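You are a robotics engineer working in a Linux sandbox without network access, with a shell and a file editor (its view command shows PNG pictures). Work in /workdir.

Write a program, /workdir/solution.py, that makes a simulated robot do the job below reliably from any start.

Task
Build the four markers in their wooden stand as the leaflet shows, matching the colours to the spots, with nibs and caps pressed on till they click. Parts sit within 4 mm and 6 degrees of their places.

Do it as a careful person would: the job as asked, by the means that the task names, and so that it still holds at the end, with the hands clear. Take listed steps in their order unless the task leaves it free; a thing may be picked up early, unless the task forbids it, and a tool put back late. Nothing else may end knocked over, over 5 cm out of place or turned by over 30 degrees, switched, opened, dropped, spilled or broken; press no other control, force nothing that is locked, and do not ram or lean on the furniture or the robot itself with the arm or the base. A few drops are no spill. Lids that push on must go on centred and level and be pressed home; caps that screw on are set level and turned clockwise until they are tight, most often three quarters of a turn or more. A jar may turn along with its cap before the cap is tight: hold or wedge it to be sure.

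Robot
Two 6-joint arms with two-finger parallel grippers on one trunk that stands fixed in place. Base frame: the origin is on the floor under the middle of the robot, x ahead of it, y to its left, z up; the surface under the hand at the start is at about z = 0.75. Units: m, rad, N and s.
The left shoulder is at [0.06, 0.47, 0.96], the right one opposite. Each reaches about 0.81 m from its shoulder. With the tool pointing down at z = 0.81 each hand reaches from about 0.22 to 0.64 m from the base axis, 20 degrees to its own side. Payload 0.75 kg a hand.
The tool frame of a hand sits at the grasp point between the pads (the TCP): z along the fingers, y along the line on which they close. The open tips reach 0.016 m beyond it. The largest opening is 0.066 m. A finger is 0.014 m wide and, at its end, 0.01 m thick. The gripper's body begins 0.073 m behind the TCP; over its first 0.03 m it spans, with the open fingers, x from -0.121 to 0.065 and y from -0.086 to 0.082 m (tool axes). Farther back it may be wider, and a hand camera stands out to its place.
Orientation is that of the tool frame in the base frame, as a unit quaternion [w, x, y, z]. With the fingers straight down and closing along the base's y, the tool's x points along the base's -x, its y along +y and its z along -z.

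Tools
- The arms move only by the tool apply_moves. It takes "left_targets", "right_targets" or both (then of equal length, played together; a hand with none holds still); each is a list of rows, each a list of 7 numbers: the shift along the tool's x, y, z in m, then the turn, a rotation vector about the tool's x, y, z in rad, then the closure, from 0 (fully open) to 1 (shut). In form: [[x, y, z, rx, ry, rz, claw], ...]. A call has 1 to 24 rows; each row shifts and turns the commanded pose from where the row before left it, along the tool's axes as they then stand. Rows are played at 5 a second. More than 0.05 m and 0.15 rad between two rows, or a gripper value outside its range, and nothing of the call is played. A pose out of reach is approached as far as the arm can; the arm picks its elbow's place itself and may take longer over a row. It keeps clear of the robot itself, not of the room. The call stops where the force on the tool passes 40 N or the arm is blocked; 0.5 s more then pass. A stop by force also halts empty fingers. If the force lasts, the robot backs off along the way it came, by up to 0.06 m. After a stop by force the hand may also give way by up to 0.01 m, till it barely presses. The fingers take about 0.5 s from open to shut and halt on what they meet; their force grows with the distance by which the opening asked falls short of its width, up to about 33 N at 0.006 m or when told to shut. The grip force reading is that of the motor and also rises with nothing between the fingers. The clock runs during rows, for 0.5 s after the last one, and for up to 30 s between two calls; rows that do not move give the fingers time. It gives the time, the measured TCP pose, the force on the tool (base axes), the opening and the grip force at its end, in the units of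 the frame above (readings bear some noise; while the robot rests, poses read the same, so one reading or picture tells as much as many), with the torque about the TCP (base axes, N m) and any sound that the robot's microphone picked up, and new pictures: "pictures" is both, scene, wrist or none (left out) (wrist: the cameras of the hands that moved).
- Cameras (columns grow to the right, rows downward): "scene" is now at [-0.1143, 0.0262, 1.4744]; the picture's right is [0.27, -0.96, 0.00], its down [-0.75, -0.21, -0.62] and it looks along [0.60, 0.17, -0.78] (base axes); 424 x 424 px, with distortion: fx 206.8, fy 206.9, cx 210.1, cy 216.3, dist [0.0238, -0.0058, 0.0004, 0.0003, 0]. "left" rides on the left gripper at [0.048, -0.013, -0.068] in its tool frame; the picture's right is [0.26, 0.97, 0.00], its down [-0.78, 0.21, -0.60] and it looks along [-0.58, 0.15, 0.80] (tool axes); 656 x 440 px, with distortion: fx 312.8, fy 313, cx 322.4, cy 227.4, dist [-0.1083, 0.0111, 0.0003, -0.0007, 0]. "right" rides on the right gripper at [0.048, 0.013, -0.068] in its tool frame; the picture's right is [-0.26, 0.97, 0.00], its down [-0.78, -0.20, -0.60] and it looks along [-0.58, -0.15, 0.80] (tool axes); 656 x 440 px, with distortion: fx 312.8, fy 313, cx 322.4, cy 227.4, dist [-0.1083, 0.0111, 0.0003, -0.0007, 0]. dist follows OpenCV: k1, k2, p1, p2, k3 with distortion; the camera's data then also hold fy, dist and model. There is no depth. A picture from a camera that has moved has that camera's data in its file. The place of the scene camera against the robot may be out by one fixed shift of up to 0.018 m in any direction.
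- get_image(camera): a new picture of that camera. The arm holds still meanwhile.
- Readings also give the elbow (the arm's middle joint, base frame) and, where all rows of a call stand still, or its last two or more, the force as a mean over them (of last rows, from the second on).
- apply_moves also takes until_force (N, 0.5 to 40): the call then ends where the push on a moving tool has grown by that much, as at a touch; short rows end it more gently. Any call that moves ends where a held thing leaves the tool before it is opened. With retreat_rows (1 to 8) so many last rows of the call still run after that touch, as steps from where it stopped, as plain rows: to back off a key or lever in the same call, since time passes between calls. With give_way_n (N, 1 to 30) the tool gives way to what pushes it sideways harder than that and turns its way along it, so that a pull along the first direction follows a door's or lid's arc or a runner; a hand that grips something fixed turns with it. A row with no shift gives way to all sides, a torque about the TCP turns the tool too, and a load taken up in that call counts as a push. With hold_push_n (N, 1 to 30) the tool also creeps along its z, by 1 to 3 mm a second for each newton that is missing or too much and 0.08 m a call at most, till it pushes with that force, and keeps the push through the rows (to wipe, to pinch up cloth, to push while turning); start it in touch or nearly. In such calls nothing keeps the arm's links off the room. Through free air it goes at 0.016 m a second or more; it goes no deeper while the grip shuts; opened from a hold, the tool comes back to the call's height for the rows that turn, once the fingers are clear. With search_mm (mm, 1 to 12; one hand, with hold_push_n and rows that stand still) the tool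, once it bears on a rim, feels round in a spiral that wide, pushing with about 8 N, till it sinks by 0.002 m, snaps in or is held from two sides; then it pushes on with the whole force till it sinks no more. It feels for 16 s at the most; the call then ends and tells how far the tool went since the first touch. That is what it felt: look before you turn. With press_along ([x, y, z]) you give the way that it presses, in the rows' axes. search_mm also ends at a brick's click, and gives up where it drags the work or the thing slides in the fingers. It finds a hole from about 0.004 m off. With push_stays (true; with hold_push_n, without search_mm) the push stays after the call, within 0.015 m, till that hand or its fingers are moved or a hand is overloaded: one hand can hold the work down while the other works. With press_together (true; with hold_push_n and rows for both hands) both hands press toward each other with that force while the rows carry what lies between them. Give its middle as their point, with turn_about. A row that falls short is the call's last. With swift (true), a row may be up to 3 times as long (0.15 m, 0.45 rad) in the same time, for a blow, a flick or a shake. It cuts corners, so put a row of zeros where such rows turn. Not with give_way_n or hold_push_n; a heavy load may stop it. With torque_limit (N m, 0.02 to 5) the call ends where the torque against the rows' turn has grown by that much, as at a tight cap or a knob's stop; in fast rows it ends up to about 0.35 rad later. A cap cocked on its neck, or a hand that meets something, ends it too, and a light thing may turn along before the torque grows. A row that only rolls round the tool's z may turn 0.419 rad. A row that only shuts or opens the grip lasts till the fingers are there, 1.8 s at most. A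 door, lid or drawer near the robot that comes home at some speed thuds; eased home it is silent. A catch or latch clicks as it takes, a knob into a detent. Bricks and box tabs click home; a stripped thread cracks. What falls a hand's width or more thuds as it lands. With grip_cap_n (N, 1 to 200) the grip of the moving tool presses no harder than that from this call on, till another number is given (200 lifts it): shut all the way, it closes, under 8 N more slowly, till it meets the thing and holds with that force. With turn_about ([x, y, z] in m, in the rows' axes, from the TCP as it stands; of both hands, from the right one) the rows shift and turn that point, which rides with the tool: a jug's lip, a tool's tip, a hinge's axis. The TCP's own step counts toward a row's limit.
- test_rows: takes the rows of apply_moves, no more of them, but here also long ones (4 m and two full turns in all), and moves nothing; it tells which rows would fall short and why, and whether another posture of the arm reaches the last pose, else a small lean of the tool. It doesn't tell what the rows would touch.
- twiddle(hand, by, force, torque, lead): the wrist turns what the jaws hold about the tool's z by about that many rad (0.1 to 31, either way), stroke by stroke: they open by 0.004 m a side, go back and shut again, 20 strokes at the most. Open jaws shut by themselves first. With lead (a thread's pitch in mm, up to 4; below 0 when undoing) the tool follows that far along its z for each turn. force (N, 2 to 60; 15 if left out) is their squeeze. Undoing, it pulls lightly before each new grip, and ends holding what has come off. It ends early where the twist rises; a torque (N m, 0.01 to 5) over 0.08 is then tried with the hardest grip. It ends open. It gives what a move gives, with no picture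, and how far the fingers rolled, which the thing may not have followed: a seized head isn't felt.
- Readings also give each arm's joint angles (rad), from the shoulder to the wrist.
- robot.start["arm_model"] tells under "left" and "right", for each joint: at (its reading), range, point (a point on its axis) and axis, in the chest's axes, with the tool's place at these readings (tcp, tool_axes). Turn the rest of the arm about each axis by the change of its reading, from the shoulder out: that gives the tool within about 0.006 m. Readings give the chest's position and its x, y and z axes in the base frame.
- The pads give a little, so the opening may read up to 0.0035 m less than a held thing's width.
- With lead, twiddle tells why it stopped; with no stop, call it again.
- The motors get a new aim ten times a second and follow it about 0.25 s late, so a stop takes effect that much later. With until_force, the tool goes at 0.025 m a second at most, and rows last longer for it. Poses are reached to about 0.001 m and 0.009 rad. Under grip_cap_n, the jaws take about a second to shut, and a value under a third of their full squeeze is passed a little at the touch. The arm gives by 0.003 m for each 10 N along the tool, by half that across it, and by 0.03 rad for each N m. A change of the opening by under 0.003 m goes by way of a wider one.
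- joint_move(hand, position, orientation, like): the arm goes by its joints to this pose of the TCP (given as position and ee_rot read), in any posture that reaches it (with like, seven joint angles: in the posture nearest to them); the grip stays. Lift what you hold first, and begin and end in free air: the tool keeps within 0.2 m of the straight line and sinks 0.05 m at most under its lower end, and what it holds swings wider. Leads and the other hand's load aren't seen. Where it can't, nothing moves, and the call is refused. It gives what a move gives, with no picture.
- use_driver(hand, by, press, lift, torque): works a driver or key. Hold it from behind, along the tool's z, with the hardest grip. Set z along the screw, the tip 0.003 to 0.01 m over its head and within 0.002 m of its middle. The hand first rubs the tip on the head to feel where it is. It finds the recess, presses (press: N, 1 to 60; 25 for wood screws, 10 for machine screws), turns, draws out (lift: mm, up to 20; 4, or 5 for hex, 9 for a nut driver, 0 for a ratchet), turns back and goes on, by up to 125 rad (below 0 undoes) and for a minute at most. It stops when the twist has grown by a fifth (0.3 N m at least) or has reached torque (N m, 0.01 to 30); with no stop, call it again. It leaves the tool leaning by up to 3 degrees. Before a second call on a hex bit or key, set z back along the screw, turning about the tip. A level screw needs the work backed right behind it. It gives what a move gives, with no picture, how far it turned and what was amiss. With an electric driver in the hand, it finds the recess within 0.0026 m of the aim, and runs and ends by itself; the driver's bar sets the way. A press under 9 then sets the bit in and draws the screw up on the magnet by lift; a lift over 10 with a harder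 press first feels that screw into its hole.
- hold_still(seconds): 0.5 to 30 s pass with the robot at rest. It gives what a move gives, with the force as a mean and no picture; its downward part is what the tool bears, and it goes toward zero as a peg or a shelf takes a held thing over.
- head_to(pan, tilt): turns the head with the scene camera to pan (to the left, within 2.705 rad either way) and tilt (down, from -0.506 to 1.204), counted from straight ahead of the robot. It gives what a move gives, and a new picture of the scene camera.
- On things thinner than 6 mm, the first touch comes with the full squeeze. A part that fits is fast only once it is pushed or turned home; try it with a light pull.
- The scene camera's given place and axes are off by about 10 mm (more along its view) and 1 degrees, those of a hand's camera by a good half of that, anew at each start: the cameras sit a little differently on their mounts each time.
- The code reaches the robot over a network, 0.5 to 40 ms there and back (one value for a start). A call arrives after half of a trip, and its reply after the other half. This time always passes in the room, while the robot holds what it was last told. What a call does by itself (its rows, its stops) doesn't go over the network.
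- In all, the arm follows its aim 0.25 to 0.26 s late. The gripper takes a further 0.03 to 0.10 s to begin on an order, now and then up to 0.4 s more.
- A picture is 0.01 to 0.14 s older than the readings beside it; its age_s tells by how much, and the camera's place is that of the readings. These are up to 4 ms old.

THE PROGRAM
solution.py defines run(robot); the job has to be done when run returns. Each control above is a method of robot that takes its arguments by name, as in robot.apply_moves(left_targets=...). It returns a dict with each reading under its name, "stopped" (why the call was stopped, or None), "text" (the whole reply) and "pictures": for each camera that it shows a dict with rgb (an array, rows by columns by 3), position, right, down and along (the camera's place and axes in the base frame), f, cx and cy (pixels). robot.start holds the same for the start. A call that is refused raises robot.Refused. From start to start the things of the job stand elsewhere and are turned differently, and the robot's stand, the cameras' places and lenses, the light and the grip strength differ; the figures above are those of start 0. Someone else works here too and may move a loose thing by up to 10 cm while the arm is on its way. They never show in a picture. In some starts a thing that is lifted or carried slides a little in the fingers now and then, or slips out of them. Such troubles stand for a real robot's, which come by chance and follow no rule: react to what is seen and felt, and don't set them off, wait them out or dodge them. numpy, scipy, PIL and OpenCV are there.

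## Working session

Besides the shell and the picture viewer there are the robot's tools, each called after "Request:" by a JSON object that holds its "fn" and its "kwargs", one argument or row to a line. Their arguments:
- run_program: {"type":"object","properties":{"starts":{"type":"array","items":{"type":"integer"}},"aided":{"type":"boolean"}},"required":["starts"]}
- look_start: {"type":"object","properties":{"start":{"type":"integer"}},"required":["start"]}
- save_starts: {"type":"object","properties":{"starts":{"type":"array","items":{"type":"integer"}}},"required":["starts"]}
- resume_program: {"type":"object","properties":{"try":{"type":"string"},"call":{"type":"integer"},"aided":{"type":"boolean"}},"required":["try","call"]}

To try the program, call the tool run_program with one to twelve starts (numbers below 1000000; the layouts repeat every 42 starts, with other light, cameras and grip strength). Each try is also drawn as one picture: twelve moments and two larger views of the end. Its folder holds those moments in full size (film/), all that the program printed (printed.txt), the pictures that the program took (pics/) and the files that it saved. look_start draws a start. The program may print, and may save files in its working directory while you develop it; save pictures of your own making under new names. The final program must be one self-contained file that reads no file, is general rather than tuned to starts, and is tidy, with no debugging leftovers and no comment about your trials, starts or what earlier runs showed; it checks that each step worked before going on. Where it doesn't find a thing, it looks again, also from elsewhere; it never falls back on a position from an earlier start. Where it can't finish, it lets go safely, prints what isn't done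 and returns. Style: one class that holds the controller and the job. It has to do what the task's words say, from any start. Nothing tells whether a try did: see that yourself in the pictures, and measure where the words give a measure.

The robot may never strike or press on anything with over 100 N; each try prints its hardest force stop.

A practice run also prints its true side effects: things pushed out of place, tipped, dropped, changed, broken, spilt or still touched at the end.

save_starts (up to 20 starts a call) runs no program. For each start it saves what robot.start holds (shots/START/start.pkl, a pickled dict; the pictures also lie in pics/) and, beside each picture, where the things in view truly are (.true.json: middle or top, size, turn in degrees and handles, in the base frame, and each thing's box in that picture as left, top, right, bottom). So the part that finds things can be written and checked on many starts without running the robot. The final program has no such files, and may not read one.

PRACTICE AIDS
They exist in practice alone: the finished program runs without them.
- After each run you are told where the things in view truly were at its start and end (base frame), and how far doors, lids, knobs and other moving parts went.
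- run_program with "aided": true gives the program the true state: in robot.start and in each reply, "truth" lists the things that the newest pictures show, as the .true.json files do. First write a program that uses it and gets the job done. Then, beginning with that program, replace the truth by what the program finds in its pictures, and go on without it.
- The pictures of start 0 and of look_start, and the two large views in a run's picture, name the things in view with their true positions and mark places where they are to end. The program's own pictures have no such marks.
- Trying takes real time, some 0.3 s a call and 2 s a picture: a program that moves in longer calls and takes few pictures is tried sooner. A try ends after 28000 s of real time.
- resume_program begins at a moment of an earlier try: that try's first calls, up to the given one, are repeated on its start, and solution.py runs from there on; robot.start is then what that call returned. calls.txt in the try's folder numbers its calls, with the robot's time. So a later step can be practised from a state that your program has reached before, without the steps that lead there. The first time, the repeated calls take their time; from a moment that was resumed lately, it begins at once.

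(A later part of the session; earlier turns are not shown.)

```bash
cd /workdir; ls runs/042_start1201/pics | wc -l; ls runs/042_start1201/pics | grep png | head -80 | tr '\n' ' '; sed -n 420,900p solution.py
```

```text
78
000_left.png 000_right.png 000_scene.png 007_right.png 011_right.png 017_right.png 024_left.png 028_left.png 031_left.png 035_left.png 038_left.png 042_left.png 045_left.png 049_left.png 052_left.png 062_right.png 066_right.png 072_right.png 079_left.png 083_left.png 086_left.png 090_left.png 093_left.png 097_left.png 100_left.png 104_left.png 107_left.png 117_right.png 121_right.png 127_right.png 134_left.png 137_left.png 140_left.png 144_left.png 147_left.png 150_left.png 154_left.png 157_left.png 160_left.png             patches.append(np.argwhere(labels[y:y + height, x:x + width] == label)[:, ::-1] + [x, y])
    return patches


def hidden(eye, points, things):
    """Which points the things hide from the place eye."""
    covered = np.zeros(len(points), bool)
    rays = points - eye
    for thing in things:
        middle = apply(thing.T, thing.shape.middle) - eye
        along = np.clip(rays @ middle / np.sum(rays * rays, 1), 0, 1)
        close = np.flatnonzero(~covered & (norm(along[:, None] * rays - middle, axis=1) < thing.shape.radius))
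        if not len(close):
            continue
        start, ways = (eye - thing.T[:3, 3]) @ thing.T[:3, :3], rays[close] @ thing.T[:3, :3]
        for walls in thing.shape.solids:
            rate = ways @ walls[:, :3].T + 1e-12
            reach = (walls[:, 3] - 0.4 * MM - walls[:, :3] @ start) / rate
            enter = np.where(rate < 0, reach, 0).max(1, initial=0)
            covered[close] |= enter < np.where(rate > 0, reach, 1).min(1, initial=1)
    return covered


def visible_edges(view, eye, thing, things):
    """The outline of a thing as the camera at pose eye should see it."""
    E, seen = thing.shape.edges, inv(eye) @ thing.T
    sight = inv(seen)[:3, 3] - E[:, :3]
    sight /= norm(sight, axis=1, keepdims=True)
    first, second = np.sum(sight * E[:, 6:9], 1), np.sum(sight * E[:, 9:12], 1)
    rim = (first > 0) != (second > 0)
    border = (first > 0.1) & (second > 0.1) & (E[:, 12] != E[:, 13])
    flipped = np.where(rim, second > 0, np.isin(E[:, 13], (OWN, VIVID)) | np.isin(E[:, 12], (WHITE, SHADE)))
    colours = np.where(flipped, E[:, 13], E[:, 12]).astype(int)
    keep = np.flatnonzero((rim | border) & (colours != SHADE))
    points = apply(seen, E[keep, :3])
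    keep = keep[(points[:, 2] > 0.5 * norm(points[:, :2], axis=1)) & in_picture(view, project(view, points))]
    keep = keep[~hidden(eye[:3, 3], apply(thing.T, E[keep, :3]), things)]
    E, flipped, colours = E[keep], flipped[keep], colours[keep]
    pixels = project(view, apply(seen, E[:, :3]))
    tangents = (project(view, apply(seen, E[:, :3] + 1e-4 * E[:, 3:6])) - pixels) * 1e4
    scale = norm(tangents, axis=1) + 1e-9
    return Record(points=E[:, :3], pixels=pixels, length=scale * E[:, 14],
                  normals=tangents[:, ::-1] * [1, -1] * (np.where(flipped, -1, 1) / scale)[:, None],
                  colours=np.where(colours == OWN, thing.colour, colours))


def group_edges(view, eye, group, things):
    """The outlines of several things as one, in the axes of the first."""
    members = [visible_edges(view, eye, thing, things) for thing in group]
    for edges, thing in zip(members, group):
        edges.points = apply(inv(group[0].T) @ thing.T, edges.points)
    return Record(**{key: np.concatenate([vars(edges)[key] for edges in members]) for key in vars(members[0])})


def find_edges(view, edges, reach):
    """Adds, for each outline point, the four best steps of colour across it within reach pixels."""
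    offsets = np.arange(-reach - 3, reach + 3.1, 0.5)
    across = edges.pixels[:, None] + offsets[:, None] * edges.normals[:, None]
    along = (edges.normals[:, ::-1] * [1, -1])[:, None]
    profile = sum(sample(view.image, across + k * along) for k in (-1, 0, 1)) / 3
    slope = norm(profile[:, 2:] - profile[:, :-2], axis=2)
    fit = np.zeros(across.shape[:2])
    for colour in set(edges.colours):
        fit[edges.colours == colour] = sample(view.maps[colour], across[edges.colours == colour])
    before, peak, after = slope[:, 4:-6], slope[:, 5:-5], slope[:, 6:-4]
    bright = profile.max(2) + 0.01
    alike = np.where(edges.colours[:, None] == WOOD, ramp(bright[:, 10:-2] / bright[:, 2:-10], 0.75, 0.92), 1)
    score = (((peak >= before) & (peak > after)) * peak ** 2 / (peak ** 2 + 0.04 ** 2)
             * (0.03 + 0.97 * fit[:, 2:-10]) * (1 - 0.85 * fit[:, 10:-2] * alike))
    where = offsets[6:-6] + np.clip(0.25 * (before - after) / np.minimum(before - 2 * peak + after, -1e-9), -1, 1)
    best = np.argsort(-score, axis=1)[:, :4]
    edges.found, edges.score = np.take_along_axis(where, best, 1), np.take_along_axis(score, best, 1)


def edge_errors(view, seen, edges, blur):
    """Distance to the found edges, its weight, and its change with a step of the thing."""
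    points = apply(seen, edges.points)
    pixels = project(view, points)
    gain = np.stack([np.sum((project(view, points + 1e-5 * axis) - pixels) * edges.normals, 1) * 1e5
                     for axis in seen[:3, :3].T], 1)
    errors = edges.found - np.sum((pixels - edges.pixels) * edges.normals, 1)[:, None]
    weights = edges.score * np.exp(-0.5 * (errors / blur) ** 2)
    total = weights.sum(1)
    return (np.sum(weights * errors, 1) / (total + 1e-9), total / (total + 0.1),
            np.c_[gain, np.cross(edges.points, gain)])


GOOD_FIT, SURE_FIT = 0.5, 0.62


def spread(shift, tilt, lift=None, spin=None):
    """Standard deviations of a pose, from mm and degrees."""
    return np.r_[np.array([shift, shift, shift if lift is None else lift]) * MM,
                 np.array([tilt, tilt, tilt if spin is None else spin]) * DEG]


# How exactly parts sit in their seats.
IN_RACK, IN_STAND, ON_BARREL = spread(0.4, 0.6, 0.1, 0), spread(0.4, 0.15, 0.3, 1), spread(0.2, 0.1, 0.4, 0)

# Ways to hold a part: tilt of the fingers against its axis in degrees, then height on the part and
# distance beyond the TCP in mm.
GRIPS = {
    "barrel": [*product((60, 70, 80, 90), (46, 58, 69), [8]), *product((20, 35, 50), [69], [2]), (115, 46, 8)],
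    "cartridge": [*product((15, 25, 35, 45, 55), (70, 84), [2]), *product((60, 75, 90, 115), [66], [13])],
    "nib": [*product((15, 25, 35, 45, 55), [23], [2]), *product((60, 75, 90, 115), [17], [8])],
    "cap": [*product((15, 25, 35, 45, 55), [25], [2]), *product((60, 75, 90, 115), [22], [8])],
}
# How much wider than a part the fingers may open, and what that costs a plan.
FINGER_ROOM = ((16 * MM, 0), (10 * MM, 0.15), (7 * MM, 0.33), (4 * MM, 3))
# How high in mm over its seat a part may be let go, once the seat guides it.
DROPS = {"barrel": (0, 8, 16), "cartridge": (18, 28, 42), "nib": (0,), "cap": (0,)}
PRESSED = ("nib", "cap")
LIFT = {"barrel": 45 * MM, "cartridge": 30 * MM, "nib": 25 * MM, "cap": 25 * MM}
# Heights in mm of each part's lower end: in a finished marker, where it meets a tight fit on its way
# there, and where it first meets anything.
SEATS = {"barrel": (8, 36, 36), "cartridge": (8, 88, 88), "nib": (80, 88, 102), "cap": (105.7, 134, 134)}
NO_PLAN = Record(merit=-np.inf)


def best_of(plans):
    return max([NO_PLAN, *plans], key=lambda plan: plan.merit)


class Setback(Exception):
    """A step that did not work out."""


class MarkerBuilder:
    """Sees the kit, steers both arms and builds the markers."""

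    def __init__(self, robot):
        self.robot, self.reply, self.clicked = robot, robot.start, False
        self.setbacks, self.dice = (Setback, robot.Refused), np.random.default_rng(0)
        self.forget()

    def forget(self):
        """Starts with no knowledge but the last readings."""
        self.state, self.covariance = np.zeros(0), np.zeros((0, 0))
        self.frames, self.parts, self.calibrated, self.caution = [], [], False, 1
        self.mat = self.stand = self.rack = self.tray = self.leaflet = self.hole_colours = None
        self.arms = [self.add_arm(side) for side in SHOULDER]
        self.read(self.reply)
        for arm in self.arms:
            arm.command = self.command_for(arm, arm.q)

    # ---------------------------------------------------------------------------------- the filter

    def add_slots(self, deviations):
        """Adds unknowns to the filter and returns their places in its state."""
        slots = len(self.state) + np.arange(len(deviations))
        self.state = np.pad(self.state, (0, len(slots)))
        self.covariance = np.pad(self.covariance, (0, len(slots)))
        self.covariance[slots, slots] = np.square(deviations)
        return slots

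    def add_frame(self, kind, parent, base, deviations, shape=None, colour=VIVID):
        """Adds a rigid thing whose pose on its parent is base, give or take the deviations."""
        frame = Record(kind=kind, parent=parent, base=base, slots=self.add_slots(deviations), T=None,
                       shape=shape, colour=colour, lost=False, seen=None)
        self.frames.append(frame)
        return frame

    def add_arm(self, side):
        """Adds an arm with unknown joint errors, its camera and its hand."""
        arm = Record(kind="arm", side=side, parent=None, shape=None, held=None, T=None, q=np.zeros(6),
                     command=None, heading=np.zeros(6), trim=np.zeros((2, 6)), opening=FULL_OPENING, width=0,
                     offsets=self.add_slots([0.02, 0.015, 0.015, 0.04, 0.04, 0.06]),
                     flex=self.add_slots([0, 0.006, 0.012, 0.05, 0.05, 0]), drift=self.add_slots(DRIFT))
        self.frames.append(arm)
        arm.camera = self.add_frame("camera", arm, motion(CAMERA_MOUNT[side]), spread(3.6, 0.3, 6, 0.4))
        arm.fingers = [self.add_frame("finger", arm, pose(), spread(0.15, 0.1), finger_shape(sign), DARK)
                       for sign in (1, -1)]
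        arm.palm = self.add_frame("palm", arm, pose(), np.zeros(6), palm_shape())
        return arm

    def joint_error(self, arm, load):
        """True joint angles less their readings."""
        return self.state[arm.offsets] + self.state[arm.flex] * load + self.state[arm.drift]

    def refresh(self):
        """Works out every frame's pose T in the base frame."""
        def locate(frame):
            if frame.T is None:
                step = self.state[frame.slots]
                frame.T = frame.base @ motion(step) if step.any() else frame.base.copy()
                if frame.parent:
                    frame.T = locate(frame.parent) @ frame.T
            return frame.T

        for frame in self.frames:
            frame.T = None
        for arm in self.arms:
            arm.chain = chain(arm.side, arm.q + self.joint_error(arm, arm.load))
            arm.T = arm.chain.T
        for frame in self.frames:
            locate(frame)

    def sensitivity(self, frame):
        """The twist of a frame, about the base's origin, for each entry of the state."""
        if frame is None:
            return np.zeros((6, len(self.state)))
        J = self.sensitivity(frame.parent)
        if frame.kind == "arm":
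            screws = np.c_[np.cross(frame.chain.points, frame.chain.axes), frame.chain.axes].T
            J[:, frame.offsets], J[:, frame.drift], J[:, frame.flex] = screws, screws, screws * frame.load
        else:
            J[:, frame.slots] = adjoint(frame.T)
        return J

    def relative_sensitivity(self, frame, other):
        return adjoint(inv(frame.T)) @ (self.sensitivity(frame) - self.sensitivity(other))

    def absorb(self, H, information):
        """Shrinks the covariance by a measurement that the state has already followed."""
        PH = self.covariance @ H.T
        self.covariance -= PH @ solve(np.eye(len(H)) + information @ H @ PH, information) @ PH.T
        self.covariance = (self.covariance + self.covariance.T) / 2
        for frame in self.frames:
            if frame.kind != "arm":
                frame.base = frame.base @ motion(self.state[frame.slots])
                self.state[frame.slots] = 0

    def loosen(self, thing, deviations, about=None):
        """Allows for a thing having moved, along and about its own axes or those of a given pose."""
        M = deviations * (np.eye(6) if about is None else adjoint(inv(thing.T) @ about))
        self.covariance[np.ix_(thing.slots, thing.slots)] += M @ M.T

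    def put(self, thing, parent, base, deviations):
        """Forgets where a thing was and sets it anew on a parent frame; deviations in the base's axes."""
        thing.parent, thing.base, thing.lost = parent, base, False
        self.covariance[thing.slots, :] = self.covariance[:, thing.slots] = 0
        self.refresh()
        self.loosen(thing, deviations, pose(thing.T[:3, 3]))

    def read(self, reply):
        """Takes in the readings; the errors that no model explains fade as a joint travels."""
        self.reply = reply
        self.clicked |= any(word in str(reply.get("heard")) for word in ("snap", "click"))
        for arm in self.arms:
            q = np.delete(reply[arm.side + "_joint angles"], 2) * JOINT_SIGNS[arm.side]
            kept = np.exp(-abs(q - arm.q) / 0.3 - 0.1 * (abs(q - arm.q) > 1e-3))
            self.state[arm.drift] *= kept
            self.covariance[arm.drift, :] *= kept[:, None]
            self.covariance[:, arm.drift] *= kept
            self.covariance[arm.drift, arm.drift] += (1 - kept ** 2) * DRIFT ** 2
            width = reply[arm.side + "_width"]
            for finger, sign in zip(arm.fingers, (1, -1)):
                finger.base[1, 3] += sign * (width - arm.width) / 2
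            arm.q, arm.load, arm.width = q, chain(arm.side, q).load, width
        self.refresh()

    # -------------------------------------------------------------------------------------- seeing

    def solids(self):
        return [frame for frame in self.frames if frame.shape and not frame.lost]

    def doubt(self, thing, camera):
        """The standard deviation, across the line of sight, of where a camera expects a thing."""
        H, sight = self.relative_sensitivity(thing, camera)[:3], (inv(thing.T) @ camera.T)[:3, 3]
        H = np.cross(sight / norm(sight), H.T).T
        return np.sqrt(np.linalg.eigvalsh(H @ self.covariance @ H.T)[-1])

    def wrong_colours(self, view, screens):
        """How many more of the spots and barrels show a wrong colour than their own.

        The stand's outline alone also fits a hole off.
        """
        points, colours = list(apply(self.stand.T, SPOTS + MM * UP)), list(self.hole_colours)
        for barrel in self.parts[:4]:
            if barrel.parent is self.stand:
                toward = (view.camera.T[:3, 3] - barrel.T[:3, 3]) * [1, 1, 0]
                points.append(apply(barrel.T, 46 * MM * UP) + 13 * MM * toward / norm(toward))
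                colours.append(barrel.colour)
        own, vivid, wood = (self.colour_at(view, np.array(points), shown, screens) for shown in (colours, VIVID, WOOD))
        return max(np.sum((own < 0.3) & (np.maximum(vivid, wood) > 0.7)) - np.sum(own > 0.3), 0)

    def match(self, view, thing, least=GOOD_FIT, guess=None):
        """Fits a thing's outline to a picture, from a guessed pose if given, and keeps a good fit.

        Returns the share of the outline that was found, or None if too little of it is in view.
        """
        camera, before = view.camera, self.state.copy()
        screens = [solid for solid in self.solids() if solid is not camera.parent.palm]
        blur, share = None, None
        if guess is not None:
            H = self.relative_sensitivity(thing, camera)
            PH = self.covariance @ H.T
            self.state = before + PH @ solve(H @ PH + np.diag(spread(1, 1) ** 2), step_between(thing.T, guess))
            self.refresh()
            blur = 20
        while blur is None or blur > 0.8:
            # Up to the last round, the parts that a thing bears help to hold it on course.
            borne = [part for part in self.parts if part.parent is thing and (blur or 0) > 1.6]
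            edges = group_edges(view, camera.T, [thing, *borne], screens)
            if edges.length.sum() < 40:
                share = None
                break
            H = self.relative_sensitivity(thing, camera)
            PH = self.covariance @ H.T
            S = H @ PH
            if blur is None:
                edges.found = edges.score = np.zeros((len(edges.points), 1))
                J = edge_errors(view, inv(camera.T) @ thing.T, edges, 1)[2]
                blur = np.clip(3 * np.sqrt(np.percentile(np.sum(J @ S * J, 1), 98)), 3, 26)
                continue
            blur = max(blur / 2, 0.8)
            find_edges(view, edges, int(2.5 * blur) + 2)
            for _ in range(3):
                error, weight, J = edge_errors(view, inv(camera.T) @ thing.T, edges, blur)
                share = np.average(weight, weights=edges.length)
                weight = weight * np.minimum(edges.length / 6, 1) / blur ** 2
                # The outline may look wider or narrower as a whole, and no model is exact.
                common = J.T @ weight / (weight.sum() + 1 / 0.25 ** 2)
                A = J.T @ (J * weight[:, None]) - np.outer(common, J.T @ weight)
                b = J.T @ (weight * error) - common * (weight @ error)
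                damping = inv(np.eye(6) + A * spread(0.1, 0.05) ** 2)
                A, b = damping @ A, damping @ b
                dual = solve(np.eye(6) + A @ S, b + A @ H @ (self.state - before))
                self.state = before + PH @ dual
                self.refresh()
        if share is not None and dual @ S @ dual > 30:
            share = 0.0
        if share and thing is self.stand and self.hole_colours:
            share /= 2 ** self.wrong_colours(view, screens)
        if share is not None and share >= least:
            self.absorb(H, A)
        else:
            self.state = before
            self.refresh()
        return share

    def picture(self, arm):
        view = make_view(self.robot.get_image(camera=arm.side)["pictures"][arm.side])
        view.camera = arm.camera
        return view

    def unsettle(self, thing, shift, angle):
        """Allows for a slide and a turn on the table, or between the pads, by mm and degrees."""
        if thing.parent in self.arms:
            self.loosen(thing, np.array([shift * MM, 0, shift * MM, 0, angle * DEG, 0]), thing.parent.T)
        else:
            self.loosen(thing, spread(shift, 0, 0, angle), pose(thing.T[:3, 3]))

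    def rematch(self, view, thing, least):
        """Like match, for a thing that may have slid a little or swung round between the pads."""
        covariance, guess = self.covariance.copy(), None
        if thing.parent in self.arms:
            self.unsettle(thing, 6, 25)
            guess = max((thing.parent.T @ motion([0, 0, 0, 0, angle * DEG, 0]) @ thing.base
                         for angle in range(-45, 46, 15)), key=lambda T: self.match(view, thing, np.inf, T) or 0)
        else:
            self.unsettle(thing, 8, 8)
        if (self.match(view, thing, least, guess) or 0) >= least:
            return True
        self.covariance = covariance
        return False

    def follow(self, view, thing):
        """Corrects a thing by a picture. True if it is seen, False if it is not there, else None."""
        if norm(thing.T[:3, 3] - view.camera.T[:3, 3]) > 0.48 or self.doubt(thing, view.camera) > 7 * MM:
            return None
        enough = SURE_FIT if thing.parent in self.arms else GOOD_FIT
        share = self.match(view, thing, enough)
        if share is None or share >= enough:
            return share and True
        loose = thing is not self.rack and thing.parent in (None, *self.arms)
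        if loose and self.rematch(view, thing, max(GOOD_FIT + 0.05, share + 0.15)):
            return True
        if share >= GOOD_FIT:
            return bool(self.match(view, thing))
        return False if share < 0.3 else None

    def look(self, arm):
        """Takes a picture and corrects all that it shows. Each thing's seen tells the outcome."""
        view = self.picture(arm)
        for block in (self.rack, self.stand):
            block.seen = None if block.lost else self.follow(view, block)
            if block.lost or block.seen is False or self.doubt(block, arm.camera) > 7 * MM:
                block.seen = self.find(view, block) or block.seen
        for part in self.parts:
            part.seen = None if part.lost else self.follow(view, part)
            if part.seen is False and part.parent is None and self.calibrated:
                part.seen = self.find(view, part)
        view.eye = arm.camera.T
        return view

    def colour_at(self, view, points, colours, screens=()):
        """How well the places show the colours; not a number where fingers or screens hide them."""
        local = apply(inv(view.camera.T), points)
        pixels = project(view, local)
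        shown = in_picture(view, pixels) & (local[..., 2] > 0)
        shown[shown] = ~hidden(view.camera.T[:3, 3], points[shown], [*view.camera.parent.fingers, *screens])
        columns, rows = np.moveaxis(np.where(shown[..., None], pixels + 0.5, 0).astype(int), -1, 0)
        return np.where(shown, view.maps[colours, rows, columns], np.nan)

    def block_guesses(self, view, marks):
        """Poses of a block that put two of its marks on two coloured patches."""
        patches = [on_level(view, view.camera.T, patch, TABLE + marks[0, 2])
                   for colour in range(4) for patch in blobs(view, colour)]
        centres = [patch.mean(0) for patch in patches if np.ptp(patch, axis=0).max() < 0.06]
        for (a, b), (m, n) in product(permutations(centres, 2), zip(marks, marks[1:])):
            if abs(norm(b - a) / norm(n - m) - 1) < 0.13:
                T = upright(yaw=np.arctan2(*(b - a)[1::-1]) - np.arctan2(*(n - m)[1::-1]))
                yield pose((a + b) / 2 - apply(T, (m + n) / 2), T[:3, :3])

    def resting_point(self, view, patch, height):
        """The middle of a patch, if it lies at a height over the table or over a block on it."""
        for block in (self.stand, self.rack, self.tray):
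            if block and not block.lost:
                point = on_level(view, view.camera.T, patch, TABLE + 2 * block.shape.middle[2] + height).mean(0)
                if hidden(point + UP, point[None] - UP, [block])[0]:
                    return point
        return on_level(view, view.camera.T, patch, TABLE + height + (0 if self.tray else TRAY_FLOOR)).mean(0)

    def part_guesses(self, view, part):
        """Poses of a part, lying or standing, on each patch of its colour."""
        for patch in blobs(view, part.colour):
            centre = self.resting_point(view, patch, RADIUS[part.kind])
            for yaw, share in product(np.arange(36) * 10 * DEG, (0.5, 0.2, 0.8)):
                yield laid(part.kind, centre, yaw) @ pose((LENGTH[part.kind] / 2 - share * COLOUR_BAND[part.kind]) * UP)
            facing = np.arctan2(*(centre - view.camera.T[:3, 3])[1::-1]) + 90 * DEG
            for height in np.linspace(0.3, 1, 8) * LENGTH[part.kind] if self.calibrated else ():
                foot = self.resting_point(view, patch, height) - height * UP
                yield from (upright(foot, facing + yaw * DEG) for yaw in (-30, 0, 30))

    def marks_of(self, thing):
        """The probes of a thing in its own colours; for the stand also those of what it bears."""
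        marks = probes(thing.kind)
        marks[marks[:, 3] == OWN, 3] = thing.colour
        if thing is self.stand and self.hole_colours:
            marks[:4, 3] = self.hole_colours
            for part in self.parts:
                if part.hole is not None and part.kind in ("barrel", "cap"):
                    point = apply(inv(thing.T) @ part.T, (36 if part.kind == "barrel" else 25) * MM * UP)
                    marks = np.vstack([marks, [*point, part.colour, 4]])
        return marks

    def stand_guesses(self, view):
        """Poses from pairs of spots, and those around the last pose at which the colours show best."""
        yield from self.block_guesses(view, SPOTS)
        if self.hole_colours:
            marks = self.marks_of(self.stand)
            marks = marks[marks[:, 3] < VIVID]
            shifts = np.array([pose([x, y, 0]) for x, y in product(np.arange(-120, 121, 6) * MM, repeat=2)])
            poses = np.vstack([shifts @ self.stand.T @ upright(yaw=yaw * DEG) for yaw in range(-44, 45, 4)])
            fits = self.colour_at(view, apply(poses, marks[:, :3]), marks[:, 3].astype(int))
            yield from poses[np.argsort(-np.nansum(fits, 1))[:200]]

    def find(self, view, thing):
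        """Searches a whole picture for a thing. It stays as it was if it is not found."""
        if thing.kind == "stand":
            guesses = self.stand_guesses(view)
        elif thing.kind == "rack":
            guesses = self.block_guesses(view, np.array([[RACK_ROWS["cap"][0], y, 45 * MM] for y in RACK_COLUMNS]))
        else:
            guesses = self.part_guesses(view, thing)
        guesses = np.array([T for T in guesses if self.within_kit(T[:3, 3])]).reshape(-1, 4, 4)
        sights = view.camera.T[:3, 3] - guesses[:, :3, 3]
        guesses = guesses[sights[:, 2] > 0.9 * norm(sights[:, :2], axis=1)]
        marks = self.marks_of(thing)
        points = apply(guesses, marks[:, :3])
        screens = [part for part in self.parts if not (part.lost or rides_on(part, thing))]
        fits = self.colour_at(view, points, marks[:, 3].astype(int), screens)
        scores = np.nansum((2 * fits - 1) * marks[:, 4], 1) / abs(marks[:, 4]).sum()
        shown = np.isfinite(fits[:, marks[:, 4] > 0]).mean(1)
        if thing in self.parts:
            least_shown, least_score = 0.9, 0.5
        else:
            least_shown, least_score = (0.45, 0.3) if self.calibrated else (0.75, 0.5)
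        likely = []
        for k in np.argsort(-scores):
            if scores[k] > least_score and shown[k] > least_shown and len(likely) < 8:
                likely += [k] * all(norm(points[k] - points[j], axis=1).max() > 12 * MM for j in likely)
        kept = thing.parent, thing.base, thing.lost, self.covariance.copy()

        def attempt(k, anew, keep):
            if anew:
                lying = spread(80, 12, 15, 20) if self.calibrated else spread(80, 1, 0.7, 20)
                deviations = lying if guesses[k][2, 2] < 0.5 else spread(80, 0.05, 0.2, 20)
                self.put(thing, None, guesses[k], deviations)
            least = 0.83 - 0.3 * scores[k]
```

```bash
cd /workdir; sed -n 900,1330p solution.py
```

```text
            least = 0.83 - 0.3 * scores[k]
            return (self.match(view, thing, least if keep else np.inf, guesses[k]) or 0) - least

        ways = [] if thing.lost or thing in self.parts else [False]
        for anew in ways + [True] * (not ways or thing is self.stand):
            if likely and attempt(max(likely, key=lambda k: attempt(k, anew, False)), anew, True) >= 0:
                return True
        thing.parent, thing.base, thing.lost, self.covariance = kept
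        self.refresh()
        return False

    def find_mat(self, picture):
        """The corners of the kit's pale blue mat, roughly, from the head's picture."""
        view = make_view(picture)
        bright = view.image.max(2) > 0.5
        red, green, blue = cv2.split(view.image / np.median(view.image[bright], 0))
        bluish = cv2.morphologyEx((bright & (red < 0.88 * blue) & (green < blue) & (red < green)).astype(np.uint8),
                                  cv2.MORPH_OPEN, np.ones((3, 3)))
        eye = pose(picture["position"], np.c_[picture["right"], picture["down"], picture["along"]])
        points = on_level(view, eye, np.argwhere(bluish)[:, ::-1], TABLE)[:, :2] if bluish.any() else np.zeros((0, 2))
        points = points[(points[:, 0] > 0.1) & (norm(points, axis=1) < 1)]
        return np.percentile(points, [2, 98], axis=0) if len(points) > 500 else None

    def within_kit(self, point):
        """Other kits lie to both sides, and the leaflet shows pictures of this one."""
        near_mat = np.all((point[:2] > self.mat[0] - 0.12) & (point[:2] < self.mat[1] + 0.06))
        return near_mat and (self.leaflet is None or apply(inv(self.leaflet.T), point)[0] < 0)

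    def find_leaflet(self, views):
        """The leaflet leans behind the kit: a white board whose foot borders on mat or wood."""
        marks, best = probes("leaflet"), np.array([self.rack.T[0, 3] + 0.15, self.stand.T[1, 3], 0])
        for view in views:
            hsv = cv2.cvtColor(view.image, cv2.COLOR_RGB2HSV)
            view.paper = (1 - 2 * ramp(hsv[..., 1], 0.08, 0.16)) * (hsv[..., 2] > 0.35)
        for step, counts in (([12 * MM, 30 * MM, 3 * DEG], (9, 7, 4)), ([3 * MM, 8 * MM, 0.8 * DEG], (4, 4, 4))):
            places = best + np.array(list(product(*(range(-n, n + 1) for n in counts)))) * step
            poses = np.array([upright([x, y, TABLE], yaw) for x, y, yaw in places]) @ motion([0, 0, 0, 0, 0.53, 0])
            points, score = apply(poses, marks[:, :3]), 0
            for view in views:
                pixels = project(view, apply(inv(view.eye), points))
                score += (sample(view.paper, pixels) * in_picture(view, pixels)) @ marks[:, 4]
            best = places[np.argmax(score)]
        self.leaflet = self.add_frame("leaflet", None, poses[np.argmax(score)], np.zeros(6), SHAPES["leaflet"])
        self.refresh()

    def read_colours(self, view, places, needed=4):
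        """Which of the four colours each of four places shows, or None if too few of them are clear."""
        fits = np.array([self.colour_at(view, places, colour) for colour in range(4)])
        order = max(permutations(range(4)), key=lambda order: np.nansum(fits[order, range(4)]))
        return order if np.sum(fits[order, range(4)] > 0.4) >= needed else None

    # -------------------------------------------------------------------------------------- moving

    def reading_for(self, arm, T, near):
        """The joint readings at which the tool truly has the pose T."""
        q = joints_for(arm.side, T, near)
        if np.isnan(q).any():
            raise Setback(f"the {arm.side} arm cannot reach there")
        return np.clip(q - self.joint_error(arm, chain(arm.side, q).load), *JOINT_RANGE)

    def command_for(self, arm, q):
        """The command that brings the joints to rest at q, coming the way of their heading."""
        return q - joint_lag(chain(arm.side, q).load, arm.heading) - np.where(arm.heading > 0, *arm.trim)

    def play(self, arm, commands):
        """Plays joint commands as rows."""
        stops = [arm.command]
        for command in commands:
            change = abs(command - stops[-1])
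            count = int(max(change.sum() / 0.14, change @ JOINT_LEVERS / 0.048)) + 1
            stops += list(np.linspace(stops[-1], command, count + 1)[1:])
        for first in range(0, len(stops) - 1, 24):
            poses = [chain(arm.side, q).T for q in stops[first:first + 25]]
            rows = [[*step_between(A, B).tolist(), 1 - arm.opening / FULL_OPENING] for A, B in zip(poses, poses[1:])]
            self.check(arm, poses[-1], self.robot.apply_moves(**{arm.side + "_targets": rows}))

    def check(self, moved, commanded, reply):
        """Reads the reply to a move, and gives up the step if it fell short or a part was lost."""
        self.read(reply)
        trouble = reply["stopped"] or ("out of reach" in reply["text"] and f"the {moved.side} arm fell short")
        moved.command = moved.q if trouble else joints_for(moved.side, commanded, moved.q)
        for arm in self.arms:
            if arm.held and arm.width < 2 * RADIUS[arm.held.kind] - 5 * MM:
                part, arm.held = arm.held, None
                self.put(part, None, part.T, np.zeros(6))
                part.lost = True
                raise Setback(f"the {name_of(part)} slipped out")
        if trouble:
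            raise Setback(trouble)

    def set_opening(self, arm, opening):
        arm.opening = min(opening, FULL_OPENING)
        self.play(arm, [arm.command] * 2)

    def steer(self, arm, q, goals, pace):
        """Moves the tool from the readings q straight through the goals, pace at a row.

        A joint that turns round first takes up its play. Returns the readings aimed at.
        """
        start, command, commands = chain(arm.side, q + self.joint_error(arm, arm.load)).T, arm.command, []
        for A, B in zip([start, *goals], goals):
            step = step_between(A, B)
            count = int(max(norm(step[:3]), norm(step[3:]) / 5) / pace) + 1
            for share in np.arange(1, count + 1) / count:
                aim = self.reading_for(arm, A @ motion(step * share), q)
                moves = abs(aim - q) > 1.1e-3
                turning = moves & (np.sign(aim - q) != arm.heading)
                arm.heading = np.where(moves, np.sign(aim - q), arm.heading)
                if turning.any():
                    command = np.where(turning, self.command_for(arm, q), command)
                    commands.append(command)
                q = np.where(moves, aim, q)
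                command = np.where(moves, self.command_for(arm, q), command)
                commands.append(command)
        self.play(arm, commands + [command] * 2)
        return q

    def drive(self, arm, goal, pace=15 * MM):
        """Moves the tool straight through free air, and learns from its miss."""
        start = arm.q
        aim = self.steer(arm, start, [goal], pace)
        miss = np.clip(arm.q - aim, -0.02, 0.02) * (aim != start)
        arm.trim += 0.5 * miss * np.where([arm.heading > 0, arm.heading < 0], 1, 0.4)

    def swing(self, arm, q):
        """Moves by the joints to the readings q."""
        arm.heading = np.where(q > arm.q, 1, -1)
        arm.trim[:] = 0
        command = self.command_for(arm, q)
        T = chain(arm.side, command).T
        try:
            reply = self.robot.joint_move(
                hand=arm.side, position=T[:3, 3].tolist(),
                orientation=np.roll(Rotation.from_matrix(T[:3, :3]).as_quat(), 1).tolist(),
                like=np.insert(command * JOINT_SIGNS[arm.side], 2, 0).tolist())
        except self.robot.Refused:
            self.play(arm, np.linspace(arm.command, command, 8)[1:])
        else:
            self.check(arm, T, reply)

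    def above(self, arm, T, level, bend=0.5):
        """T lifted to a level, and drawn in toward the shoulder till the elbow has that bend."""
        T = raised(T, max(level - T[2, 3], 0))
        for _ in range(40):
            if joints_for(arm.side, T)[2] > bend:
                break
            inward = (SHOULDER[arm.side] - T[:3, 3] + HAND * T[:3, 2]) * [1, 1, 0]
            T = pose(inward * 5 * MM / norm(inward)) @ T
        return T

    def free_way(self, arm, goal):
        """The lowest way to goal that leads over everything and past the other arm, or None."""
        low, other = joints_for(arm.side, goal), self.other(arm)
        berth = min(ARM_BERTH, self.arms_gap(arm, [arm.q], other.q) - 3 * MM)
        for level in np.arange(0.88, 1.2, 0.03):
            start, end = self.above(arm, arm.T, level), self.above(arm, goal, level)
            first, last = joints_along(arm.side, arm.T, start, arm.q), joints_along(arm.side, goal, end)
            if np.isnan([first, last, low]).any():
                break
            stops = [arm.q, first, *route(first, last), low]
            way = np.vstack([np.linspace(a, b, 10) for a, b in zip(stops, stops[1:])])
            poses = np.array([chain(arm.side, q).T for q in way[10:-10]])
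            if self.clearance(self.hand_balls(arm), poses).min() > 22 * MM and self.arms_gap(arm, way, other.q) > berth:
                return Record(start=start, end=end, joints=last)
        return None

    def travel(self, arm, goal):
        """Lifts the tool, swings it over by the joints, and lowers it to goal."""
        way = self.free_way(arm, goal)
        if way is None:
            raise Setback(f"the {arm.side} arm has no free way")
        if norm(step_between(arm.T, way.start)[:3]) > 4 * MM:
            self.drive(arm, way.start, 25 * MM)
        for q in route(arm.q, self.reading_for(arm, way.end, way.joints)):
            self.swing(arm, q)
        if norm(step_between(way.end, goal)[:3]) > 4 * MM:
            self.drive(arm, goal, 20 * MM)

    def other(self, arm):
        return self.arms[arm is self.arms[0]]

    def park(self, arm):
        """Takes an arm out of the way to its own side, and the other arm too if that bars its way."""
        if arm.T[1, 3] / PARKED[arm.side][1, 3] < 0.9:
            if self.free_way(arm, PARKED[arm.side]) is None:
                self.travel(self.other(arm), PARKED[self.other(arm).side])
            self.travel(arm, PARKED[arm.side])

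    def rise(self, arm, level, pace=10 * MM):
        if arm.T[2, 3] < level - 2 * MM:
            self.drive(arm, self.above(arm, arm.T, level, LEAST_BEND), pace)

    # ------------------------------------------------------------------------------------ planning

    def hand_balls(self, arm):
        """Balls in the tool's frame that cover a hand and what it holds."""
        balls = gripper_balls(arm.side, round(arm.opening or arm.width, 3))
        if arm.held:
            part = part_balls(arm.held.kind)
            balls = np.vstack([balls, np.c_[apply(arm.held.base, part[:, :3]), part[:, 3]]])
        return balls

    def arm_balls(self, arm, q):
        """Balls in the base frame that cover a whole arm at the joint angles q."""
        links, hand = chain(arm.side, q), self.hand_balls(arm)
        limbs = np.vstack([np.linspace(links.points[k], links.points[k + 2], 7) for k in (0, 2)])
        return np.r_[np.c_[limbs, np.full(len(limbs), 55 * MM)], np.c_[apply(links.T, hand[:, :3]), hand[:, 3]]]

    def arms_gap(self, arm, way, other_q):
        """The least gap between an arm on its way and the other arm at given joint angles."""
        own, others = np.vstack([self.arm_balls(arm, q) for q in way]), self.arm_balls(self.other(arm), other_q)
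        return np.min(cdist(own[:, :3], others[:, :3]) - own[:, 3:] - others[:, 3])

    def clearance(self, balls, poses, ignore=()):
        """For each pose, the least gap between the balls and the robot or the things on the bench.

        Fingertips have to come close to the table, the rack and the tray, so these count as 3 mm lower.
        """
        centres, radii = apply(poses, balls[:, :3]), balls[:, 3]
        gaps = np.minimum(centres[..., 2] - TABLE + 3 * MM, gap_to_body(centres))
        for thing in self.solids():
            if thing in ignore or thing.parent in self.arms:
                continue
            offsets = centres - apply(thing.T, thing.shape.middle)
            close = np.einsum("...i,...i", offsets, offsets) < (thing.shape.radius + radii + 25 * MM) ** 2
            local = apply(inv(thing.T), centres[close])
            gap = np.min([(local @ walls[:, :3].T - walls[:, 3]).max(1) for walls in thing.shape.solids], 0)
            gaps[close] = np.minimum(gaps[close], gap + 3 * MM * (thing in (self.rack, self.tray)))
        return (gaps - radii).min(-1)

    def touchable(self, part, opening):
        """What the fingers may touch: the part and, if they are barely open, lying parts to wedge aside."""
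        wedging = opening < 2 * RADIUS[part.kind] + 5 * MM
        return [other for other in self.parts if other is part or (wedging and abs(other.T[2, 2]) < 0.5)]

    def merit(self, arm, poses, opening, lift, ignore=()):
        """How well the arm can work at each pose and up to lift above it: 1 at best."""
        low = joints_for(arm.side, poses)
        Q = np.stack([low, joints_for(arm.side, raised(poses, lift), low)])
        wrist = norm((poses[..., :3, 3] - HAND * poses[..., :3, 2] - SHOULDER[arm.side])[..., :2], axis=-1)
        elbow, bend = Q[..., 2].min(0), np.min(Q[..., 4] * np.sign(low[..., 4]), 0)
        room = np.minimum(Q - JOINT_RANGE[0], JOINT_RANGE[1] - Q).min((0, -1))
        spare = elbow - LEAST_BEND - 0.1 * self.caution
        margin = np.min([spare / 0.3, (bend - 0.12) / 0.25, room / 0.15 - 0.5, (wrist - 0.14) / 0.05], 0)
        for height in np.array([0, 15, 35]) * MM:
            fit = margin > 0
            gap = self.clearance(gripper_balls(arm.side, round(opening, 3)), raised(poses[fit], height), ignore)
            margin[fit] = np.minimum(margin[fit], (gap / MM + 1 - 3 * self.caution) / 6)
        comfort = np.minimum(margin, 1) - 0.08 * abs(low[..., 3]) - 0.15 * ramp(elbow, 1.3, 0.5)
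        return np.where(margin > 0, comfort, -np.inf)

    def best_turns(self, arm, part, poses, grip, opening, lift):
        """For a part at each pose, the merit and the angle of the best turn of a grip about its axis."""
        from_above = np.arctan2(-poses[:, 2, 1, None], -poses[:, 2, 0, None])
        if part.kind == "barrel":
            standing, lying = np.arange(4) * 90 * DEG, np.round(from_above / (90 * DEG)) * 90 * DEG
        else:
            standing, lying = np.arange(24) * 15 * DEG, from_above + np.linspace(-25, 25, 24) * DEG
        spins = np.where(poses[:, 2, 2, None] > 0.5, standing, lying)
        turns = np.tile(np.eye(4), (*spins.shape, 1, 1))
        turns[..., :3, :3] = Rotation.from_rotvec(spins.reshape(-1, 1) * UP).as_matrix().reshape(*spins.shape, 3, 3)
        merits = self.merit(arm, poses[:, None] @ turns @ grip, opening, lift, self.touchable(part, opening))
        return merits.max(1), spins[range(len(poses)), merits.argmax(1)]

    def takings(self, part, sources):
        """Each way to take a part, with its merit and its turn about the part for each source pose."""
        width = 2 * RADIUS[part.kind]
        if sources is None:
            yield part.parent, inv(part.base), [(None, np.ones(1), np.zeros(1))]
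            return
        for arm, (tilt, height, depth) in product(self.arms, GRIPS[part.kind]):
            grip = pose(height * MM * UP, tool_axes(0, tilt * DEG)) @ pose([-2 * MM, 0, -depth * MM])
            ways = []
            for room, cost in FINGER_ROOM[:-1] if self.caution else FINGER_ROOM:
                merits, spins = self.best_turns(arm, part, sources, grip, width + room, LIFT[part.kind])
                if merits.max() > -np.inf:
                    ways.append((width + room, merits - cost, spins))
                if merits.min() > 0.7:
                    break
            if ways:
                yield arm, grip, ways

    def plan_moves(self, part, seats, sources=None):
        """The best way to bring a part to each seat, or from each of several poses to one seat."""
        if sources is None and part.parent not in self.arms:
            sources = part.T[None]
        count = len(seats) if len(seats) > 1 or sources is None else len(sources)
        plans = [NO_PLAN] * count
        targets, entry = np.array([seat_pose(seat) for seat in seats]), seats[0].entry
        for arm, grip, ways in self.takings(part, sources):
            cost = abs(np.arccos(-grip[2, 2]) / DEG - 25) / 90 if entry else 0
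            cost += 0.15 * min(part.failures, 3) * self.dice.uniform(-1, 1)
            for drop in seats[0].drops:
                setting, turns = self.best_turns(arm, part, raised(targets, drop), grip,
                                                 2 * RADIUS[part.kind] + 8 * MM, entry + 12 * MM - drop)
                for opening, taking, spins in ways:
                    merits = taking + setting - cost - 8 * drop
                    for k in np.flatnonzero(merits > [plan.merit for plan in plans]):
                        i, j = k % len(spins), k % len(seats)
                        plans[k] = Record(merit=merits[k], part=part, arm=arm, opening=opening, seat=seats[j],
                                          drop=drop, grip=upright(yaw=spins[i]) @ grip, sequel=None,
                                          end=raised(targets[j], drop) @ upright(yaw=turns[j]) @ grip)
        return plans

    def rack_seats(self, part):
        """The free holes in the rack's row for a kind of part."""
        if part.kind not in RACK_ROWS:
            return []
        x, z = RACK_ROWS[part.kind]
        taken = [other.T[:3, 3] for other in self.parts if not other.lost]
        return [make_seat(self.rack, pose([x, y, z]), None, RACK_TOP - z, RACK_TOP - z) for y in RACK_COLUMNS
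                if norm(taken - apply(self.rack.T, [x, y, z]), axis=1).min() > 0.02]

    def resting_places(self, part):
        """Groups of places, the safest first, where a part can wait for another grip or hand."""
        spots = [np.array([x, y, TABLE]) for x in self.rack.T[0, 3] + np.arange(-0.08, 0.11, 0.03)
                 for y in np.arange(self.rack.T[1, 3], self.tray.T[1, 3] + 0.05, 0.03)]
        yaws = {"barrel": (0, 30, 60), "cartridge": ()}.get(part.kind, [0])
        standing = [upright(spot, yaw * DEG) for spot in spots for yaw in yaws]
        lying = [laid(part.kind, spot + RADIUS[part.kind] * UP, yaw * DEG)
                 for spot in spots for yaw in range(0, 360, 45)]
        if part.parent in self.arms and part.seen is False:
            standing = []
        else:
            yield self.rack_seats(part)
        for poses in (standing, lying):
            poses = np.reshape(poses, (-1, 4, 4))
            free = self.clearance(part_balls(part.kind), raised(poses, 15 * MM), [part]) > 15 * MM
            yield [make_seat(None, T) for T in poses[free]]

    def plan_relay(self, part, seat):
        """The first half of the best way to a seat by way of a resting place."""
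        best = NO_PLAN
        for places in filter(None, self.resting_places(part)):
            firsts = [plan for plan in self.plan_moves(part, places) if plan is not NO_PLAN]
            sources = np.array([seat_pose(plan.seat) for plan in firsts])
            for first, second in zip(firsts, self.plan_moves(part, [seat], sources) if firsts else []):
                first.merit = min(first.merit, second.merit) + 0.1 * (first.merit + second.merit) - 0.6
                first.sequel = second
                best = best_of([best, first])
            if best.merit > 0:
                break
        return best

    def seat_of(self, kind, hole):
        """Where a part belongs: the frame that bears it, its pose there, and its way in."""
        low, gate, entry = np.array(SEATS[kind]) * MM
        if kind == "barrel":
            parent, base = self.stand, pose([*HOLES[hole, :2], low])
        else:
            parent, base = self.parts[self.hole_colours[hole]], pose(low * UP)
        return make_seat(parent, base, hole, gate - low, entry - low, np.array(DROPS[kind]) * MM)

    def open_holes(self, kind):
        return [hole for hole in range(4) if not any(part.kind == kind and part.hole == hole for part in self.parts)]

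    def plan_hole(self, kind, hole):
        """The best move toward filling a hole. A grip that keeps failing is given up."""
        seat, held = self.seat_of(kind, hole), [arm.held for arm in self.arms if arm.held]
        parts = [part for part in held or self.parts
                 if part.kind == kind and part.hole is None and part.colour in (DARK, self.hole_colours[hole])]
        best = best_of(self.plan_moves(part, [seat])[0] for part in parts if not (held and part.failures % 4 == 3))
        if best.merit < 0.3:
            best = best_of([best, *(self.plan_relay(part, seat) for part in parts)])
        return best

    def next_move(self, kind):
        """The move that is easiest and least in the way of those that are still to come."""
        def blocks(plan, later):
            plan, later = plan.sequel or plan, later.sequel or later
            hand = gripper_balls(later.arm.side, 2 * RADIUS[kind] + 8 * MM)
            centres = apply(seat_pose(plan.seat), part_balls(kind)[:, :3])
            gaps = norm(apply(later.end, hand[:, :3]) - centres[:, None], axis=2) - hand[:, 3] - RADIUS[kind]
            return plan is not later and gaps.min() < 7 * MM

        plans = []
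        for hole in self.open_holes(kind):
            for caution in (1, 0):
                self.caution = caution
                plan = self.plan_hole(kind, hole)
                if plan is not NO_PLAN:
                    plans.append(plan)
                    break
        self.caution = 1
        if not plans:
            for part in self.parts:
                part.lost |= part.kind == kind and part.parent is None
            raise Setback(f"no way to bring a {kind} to its place")
        return max(plans, key=lambda plan: plan.merit - 6 * sum(blocks(plan, later) for later in plans))

    def viewpoint(self, arm, target, yaw, tilt, distance):
        """The tool's pose at which its camera has a point in the free upper part of its picture."""
        axes, mount = tool_axes(yaw, tilt), np.array(CAMERA_MOUNT[arm.side][:3])
        return pose(target - axes @ (mount + distance * np.array([-0.36, -9 * mount[1], 0.92])), axes)

    def side_view(self, holder, target, low):
        """A pose from which the other hand sees a point while the holder comes down to low.

        Each failure with the held part leads to another one.
        """
        arm = self.other(holder)
        ways = np.array(list(product(np.arange(-120, 121, 10) * DEG, (25 * DEG, 40 * DEG), (0.22, 0.26, 0.3, 0.36))))
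        poses = np.array([self.viewpoint(arm, target, *way) for way in ways])
        across = abs(np.sin(ways[:, 0] - np.arctan2(low[1, 2], low[0, 2])))
        merits = self.merit(arm, poses, FULL_OPENING, 0) + across - 4 * ways[:, 2] + 0.5 * ways[:, 1]
        merits[self.clearance(self.hand_balls(arm), poses) < 30 * MM] = -np.inf
        descent = np.linspace(holder.q, joints_for(holder.side, low, holder.q), 3)
        views = (poses[k] for k in np.argsort(-merits) if merits[k] > -np.inf
                 and self.arms_gap(holder, descent, joints_for(arm.side, poses[k])) > ARM_BERTH + 5 * MM)
        first = 3 * holder.held.failures
        return next((T for T in islice(views, first, first + 20) if self.free_way(arm, T)), None)
    # --------------------------------------------------------------------------------- taking stock

    def look_down(self, arm, place, yaw=0.0, tilt=0.0, distance=0.34):
        """Looks at a place on the table, more aslant than asked if the reach requires it."""
        self.park(self.other(arm))
        for more in np.arange(0, 41, 5) * DEG:
            T = self.viewpoint(arm, np.r_[place[:2], TABLE], yaw, tilt + more, distance)
            if joints_for(arm.side, T)[2] > 0.5:
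                break
        self.travel(arm, self.above(arm, T, 0))
        self.play(arm, [arm.command] * 2)
        return self.look(arm)

    def look_at(self, arm, place, swerve, tilt, distance=0.31):
        """Like look_down, with swerve and tilt in degrees from the arm's own direction."""
        bearing = np.arctan2(*(place[:2] - SHOULDER[arm.side][:2])[::-1])
        return self.look_down(arm, place, bearing + swerve * DEG, tilt * DEG, distance)

    def add_kit(self):
        """Sets up the things of the kit: the parts in the rack ride on it, all else is still to be found."""
```

```bash
cd /workdir; cat mont.py | head -30; P=runs/042_start1201/pics; python mont.py /tmp/m.jpg 3 0.7 0 $P/000_scene.png $P/007_right.png $P/011_right.png $P/017_right.png $P/024_left.png $P/028_left.png $P/031_left.png $P/035_left.png $P/038_left.png $P/042_left.png $P/045_left.png $P/049_left.png
```

```text
import sys
from PIL import Image, ImageDraw
# usage: mont.py out cols scale rot files...
out,cols,sc,rot=sys.argv[1],int(sys.argv[2]),float(sys.argv[3]),int(sys.argv[4])
ims=[]
for f in sys.argv[5:]:
    im=Image.open(f).convert('RGB')
    if rot: im=im.rotate(rot,expand=True)
    im=im.resize((int(im.width*sc),int(im.height*sc)),Image.LANCZOS)
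    ImageDraw.Draw(im).text((3,3),f.split('/')[-1],fill=(255,0,0))
    ims.append(im)
w=max(i.width for i in ims);h=max(i.height for i in ims)
W=Image.new('RGB',(w*cols,h*((len(ims)+cols-1)//cols)))
for i,im in enumerate(ims): W.paste(im,((i%cols)*w,(i//cols)*h))
W.save(out)
```

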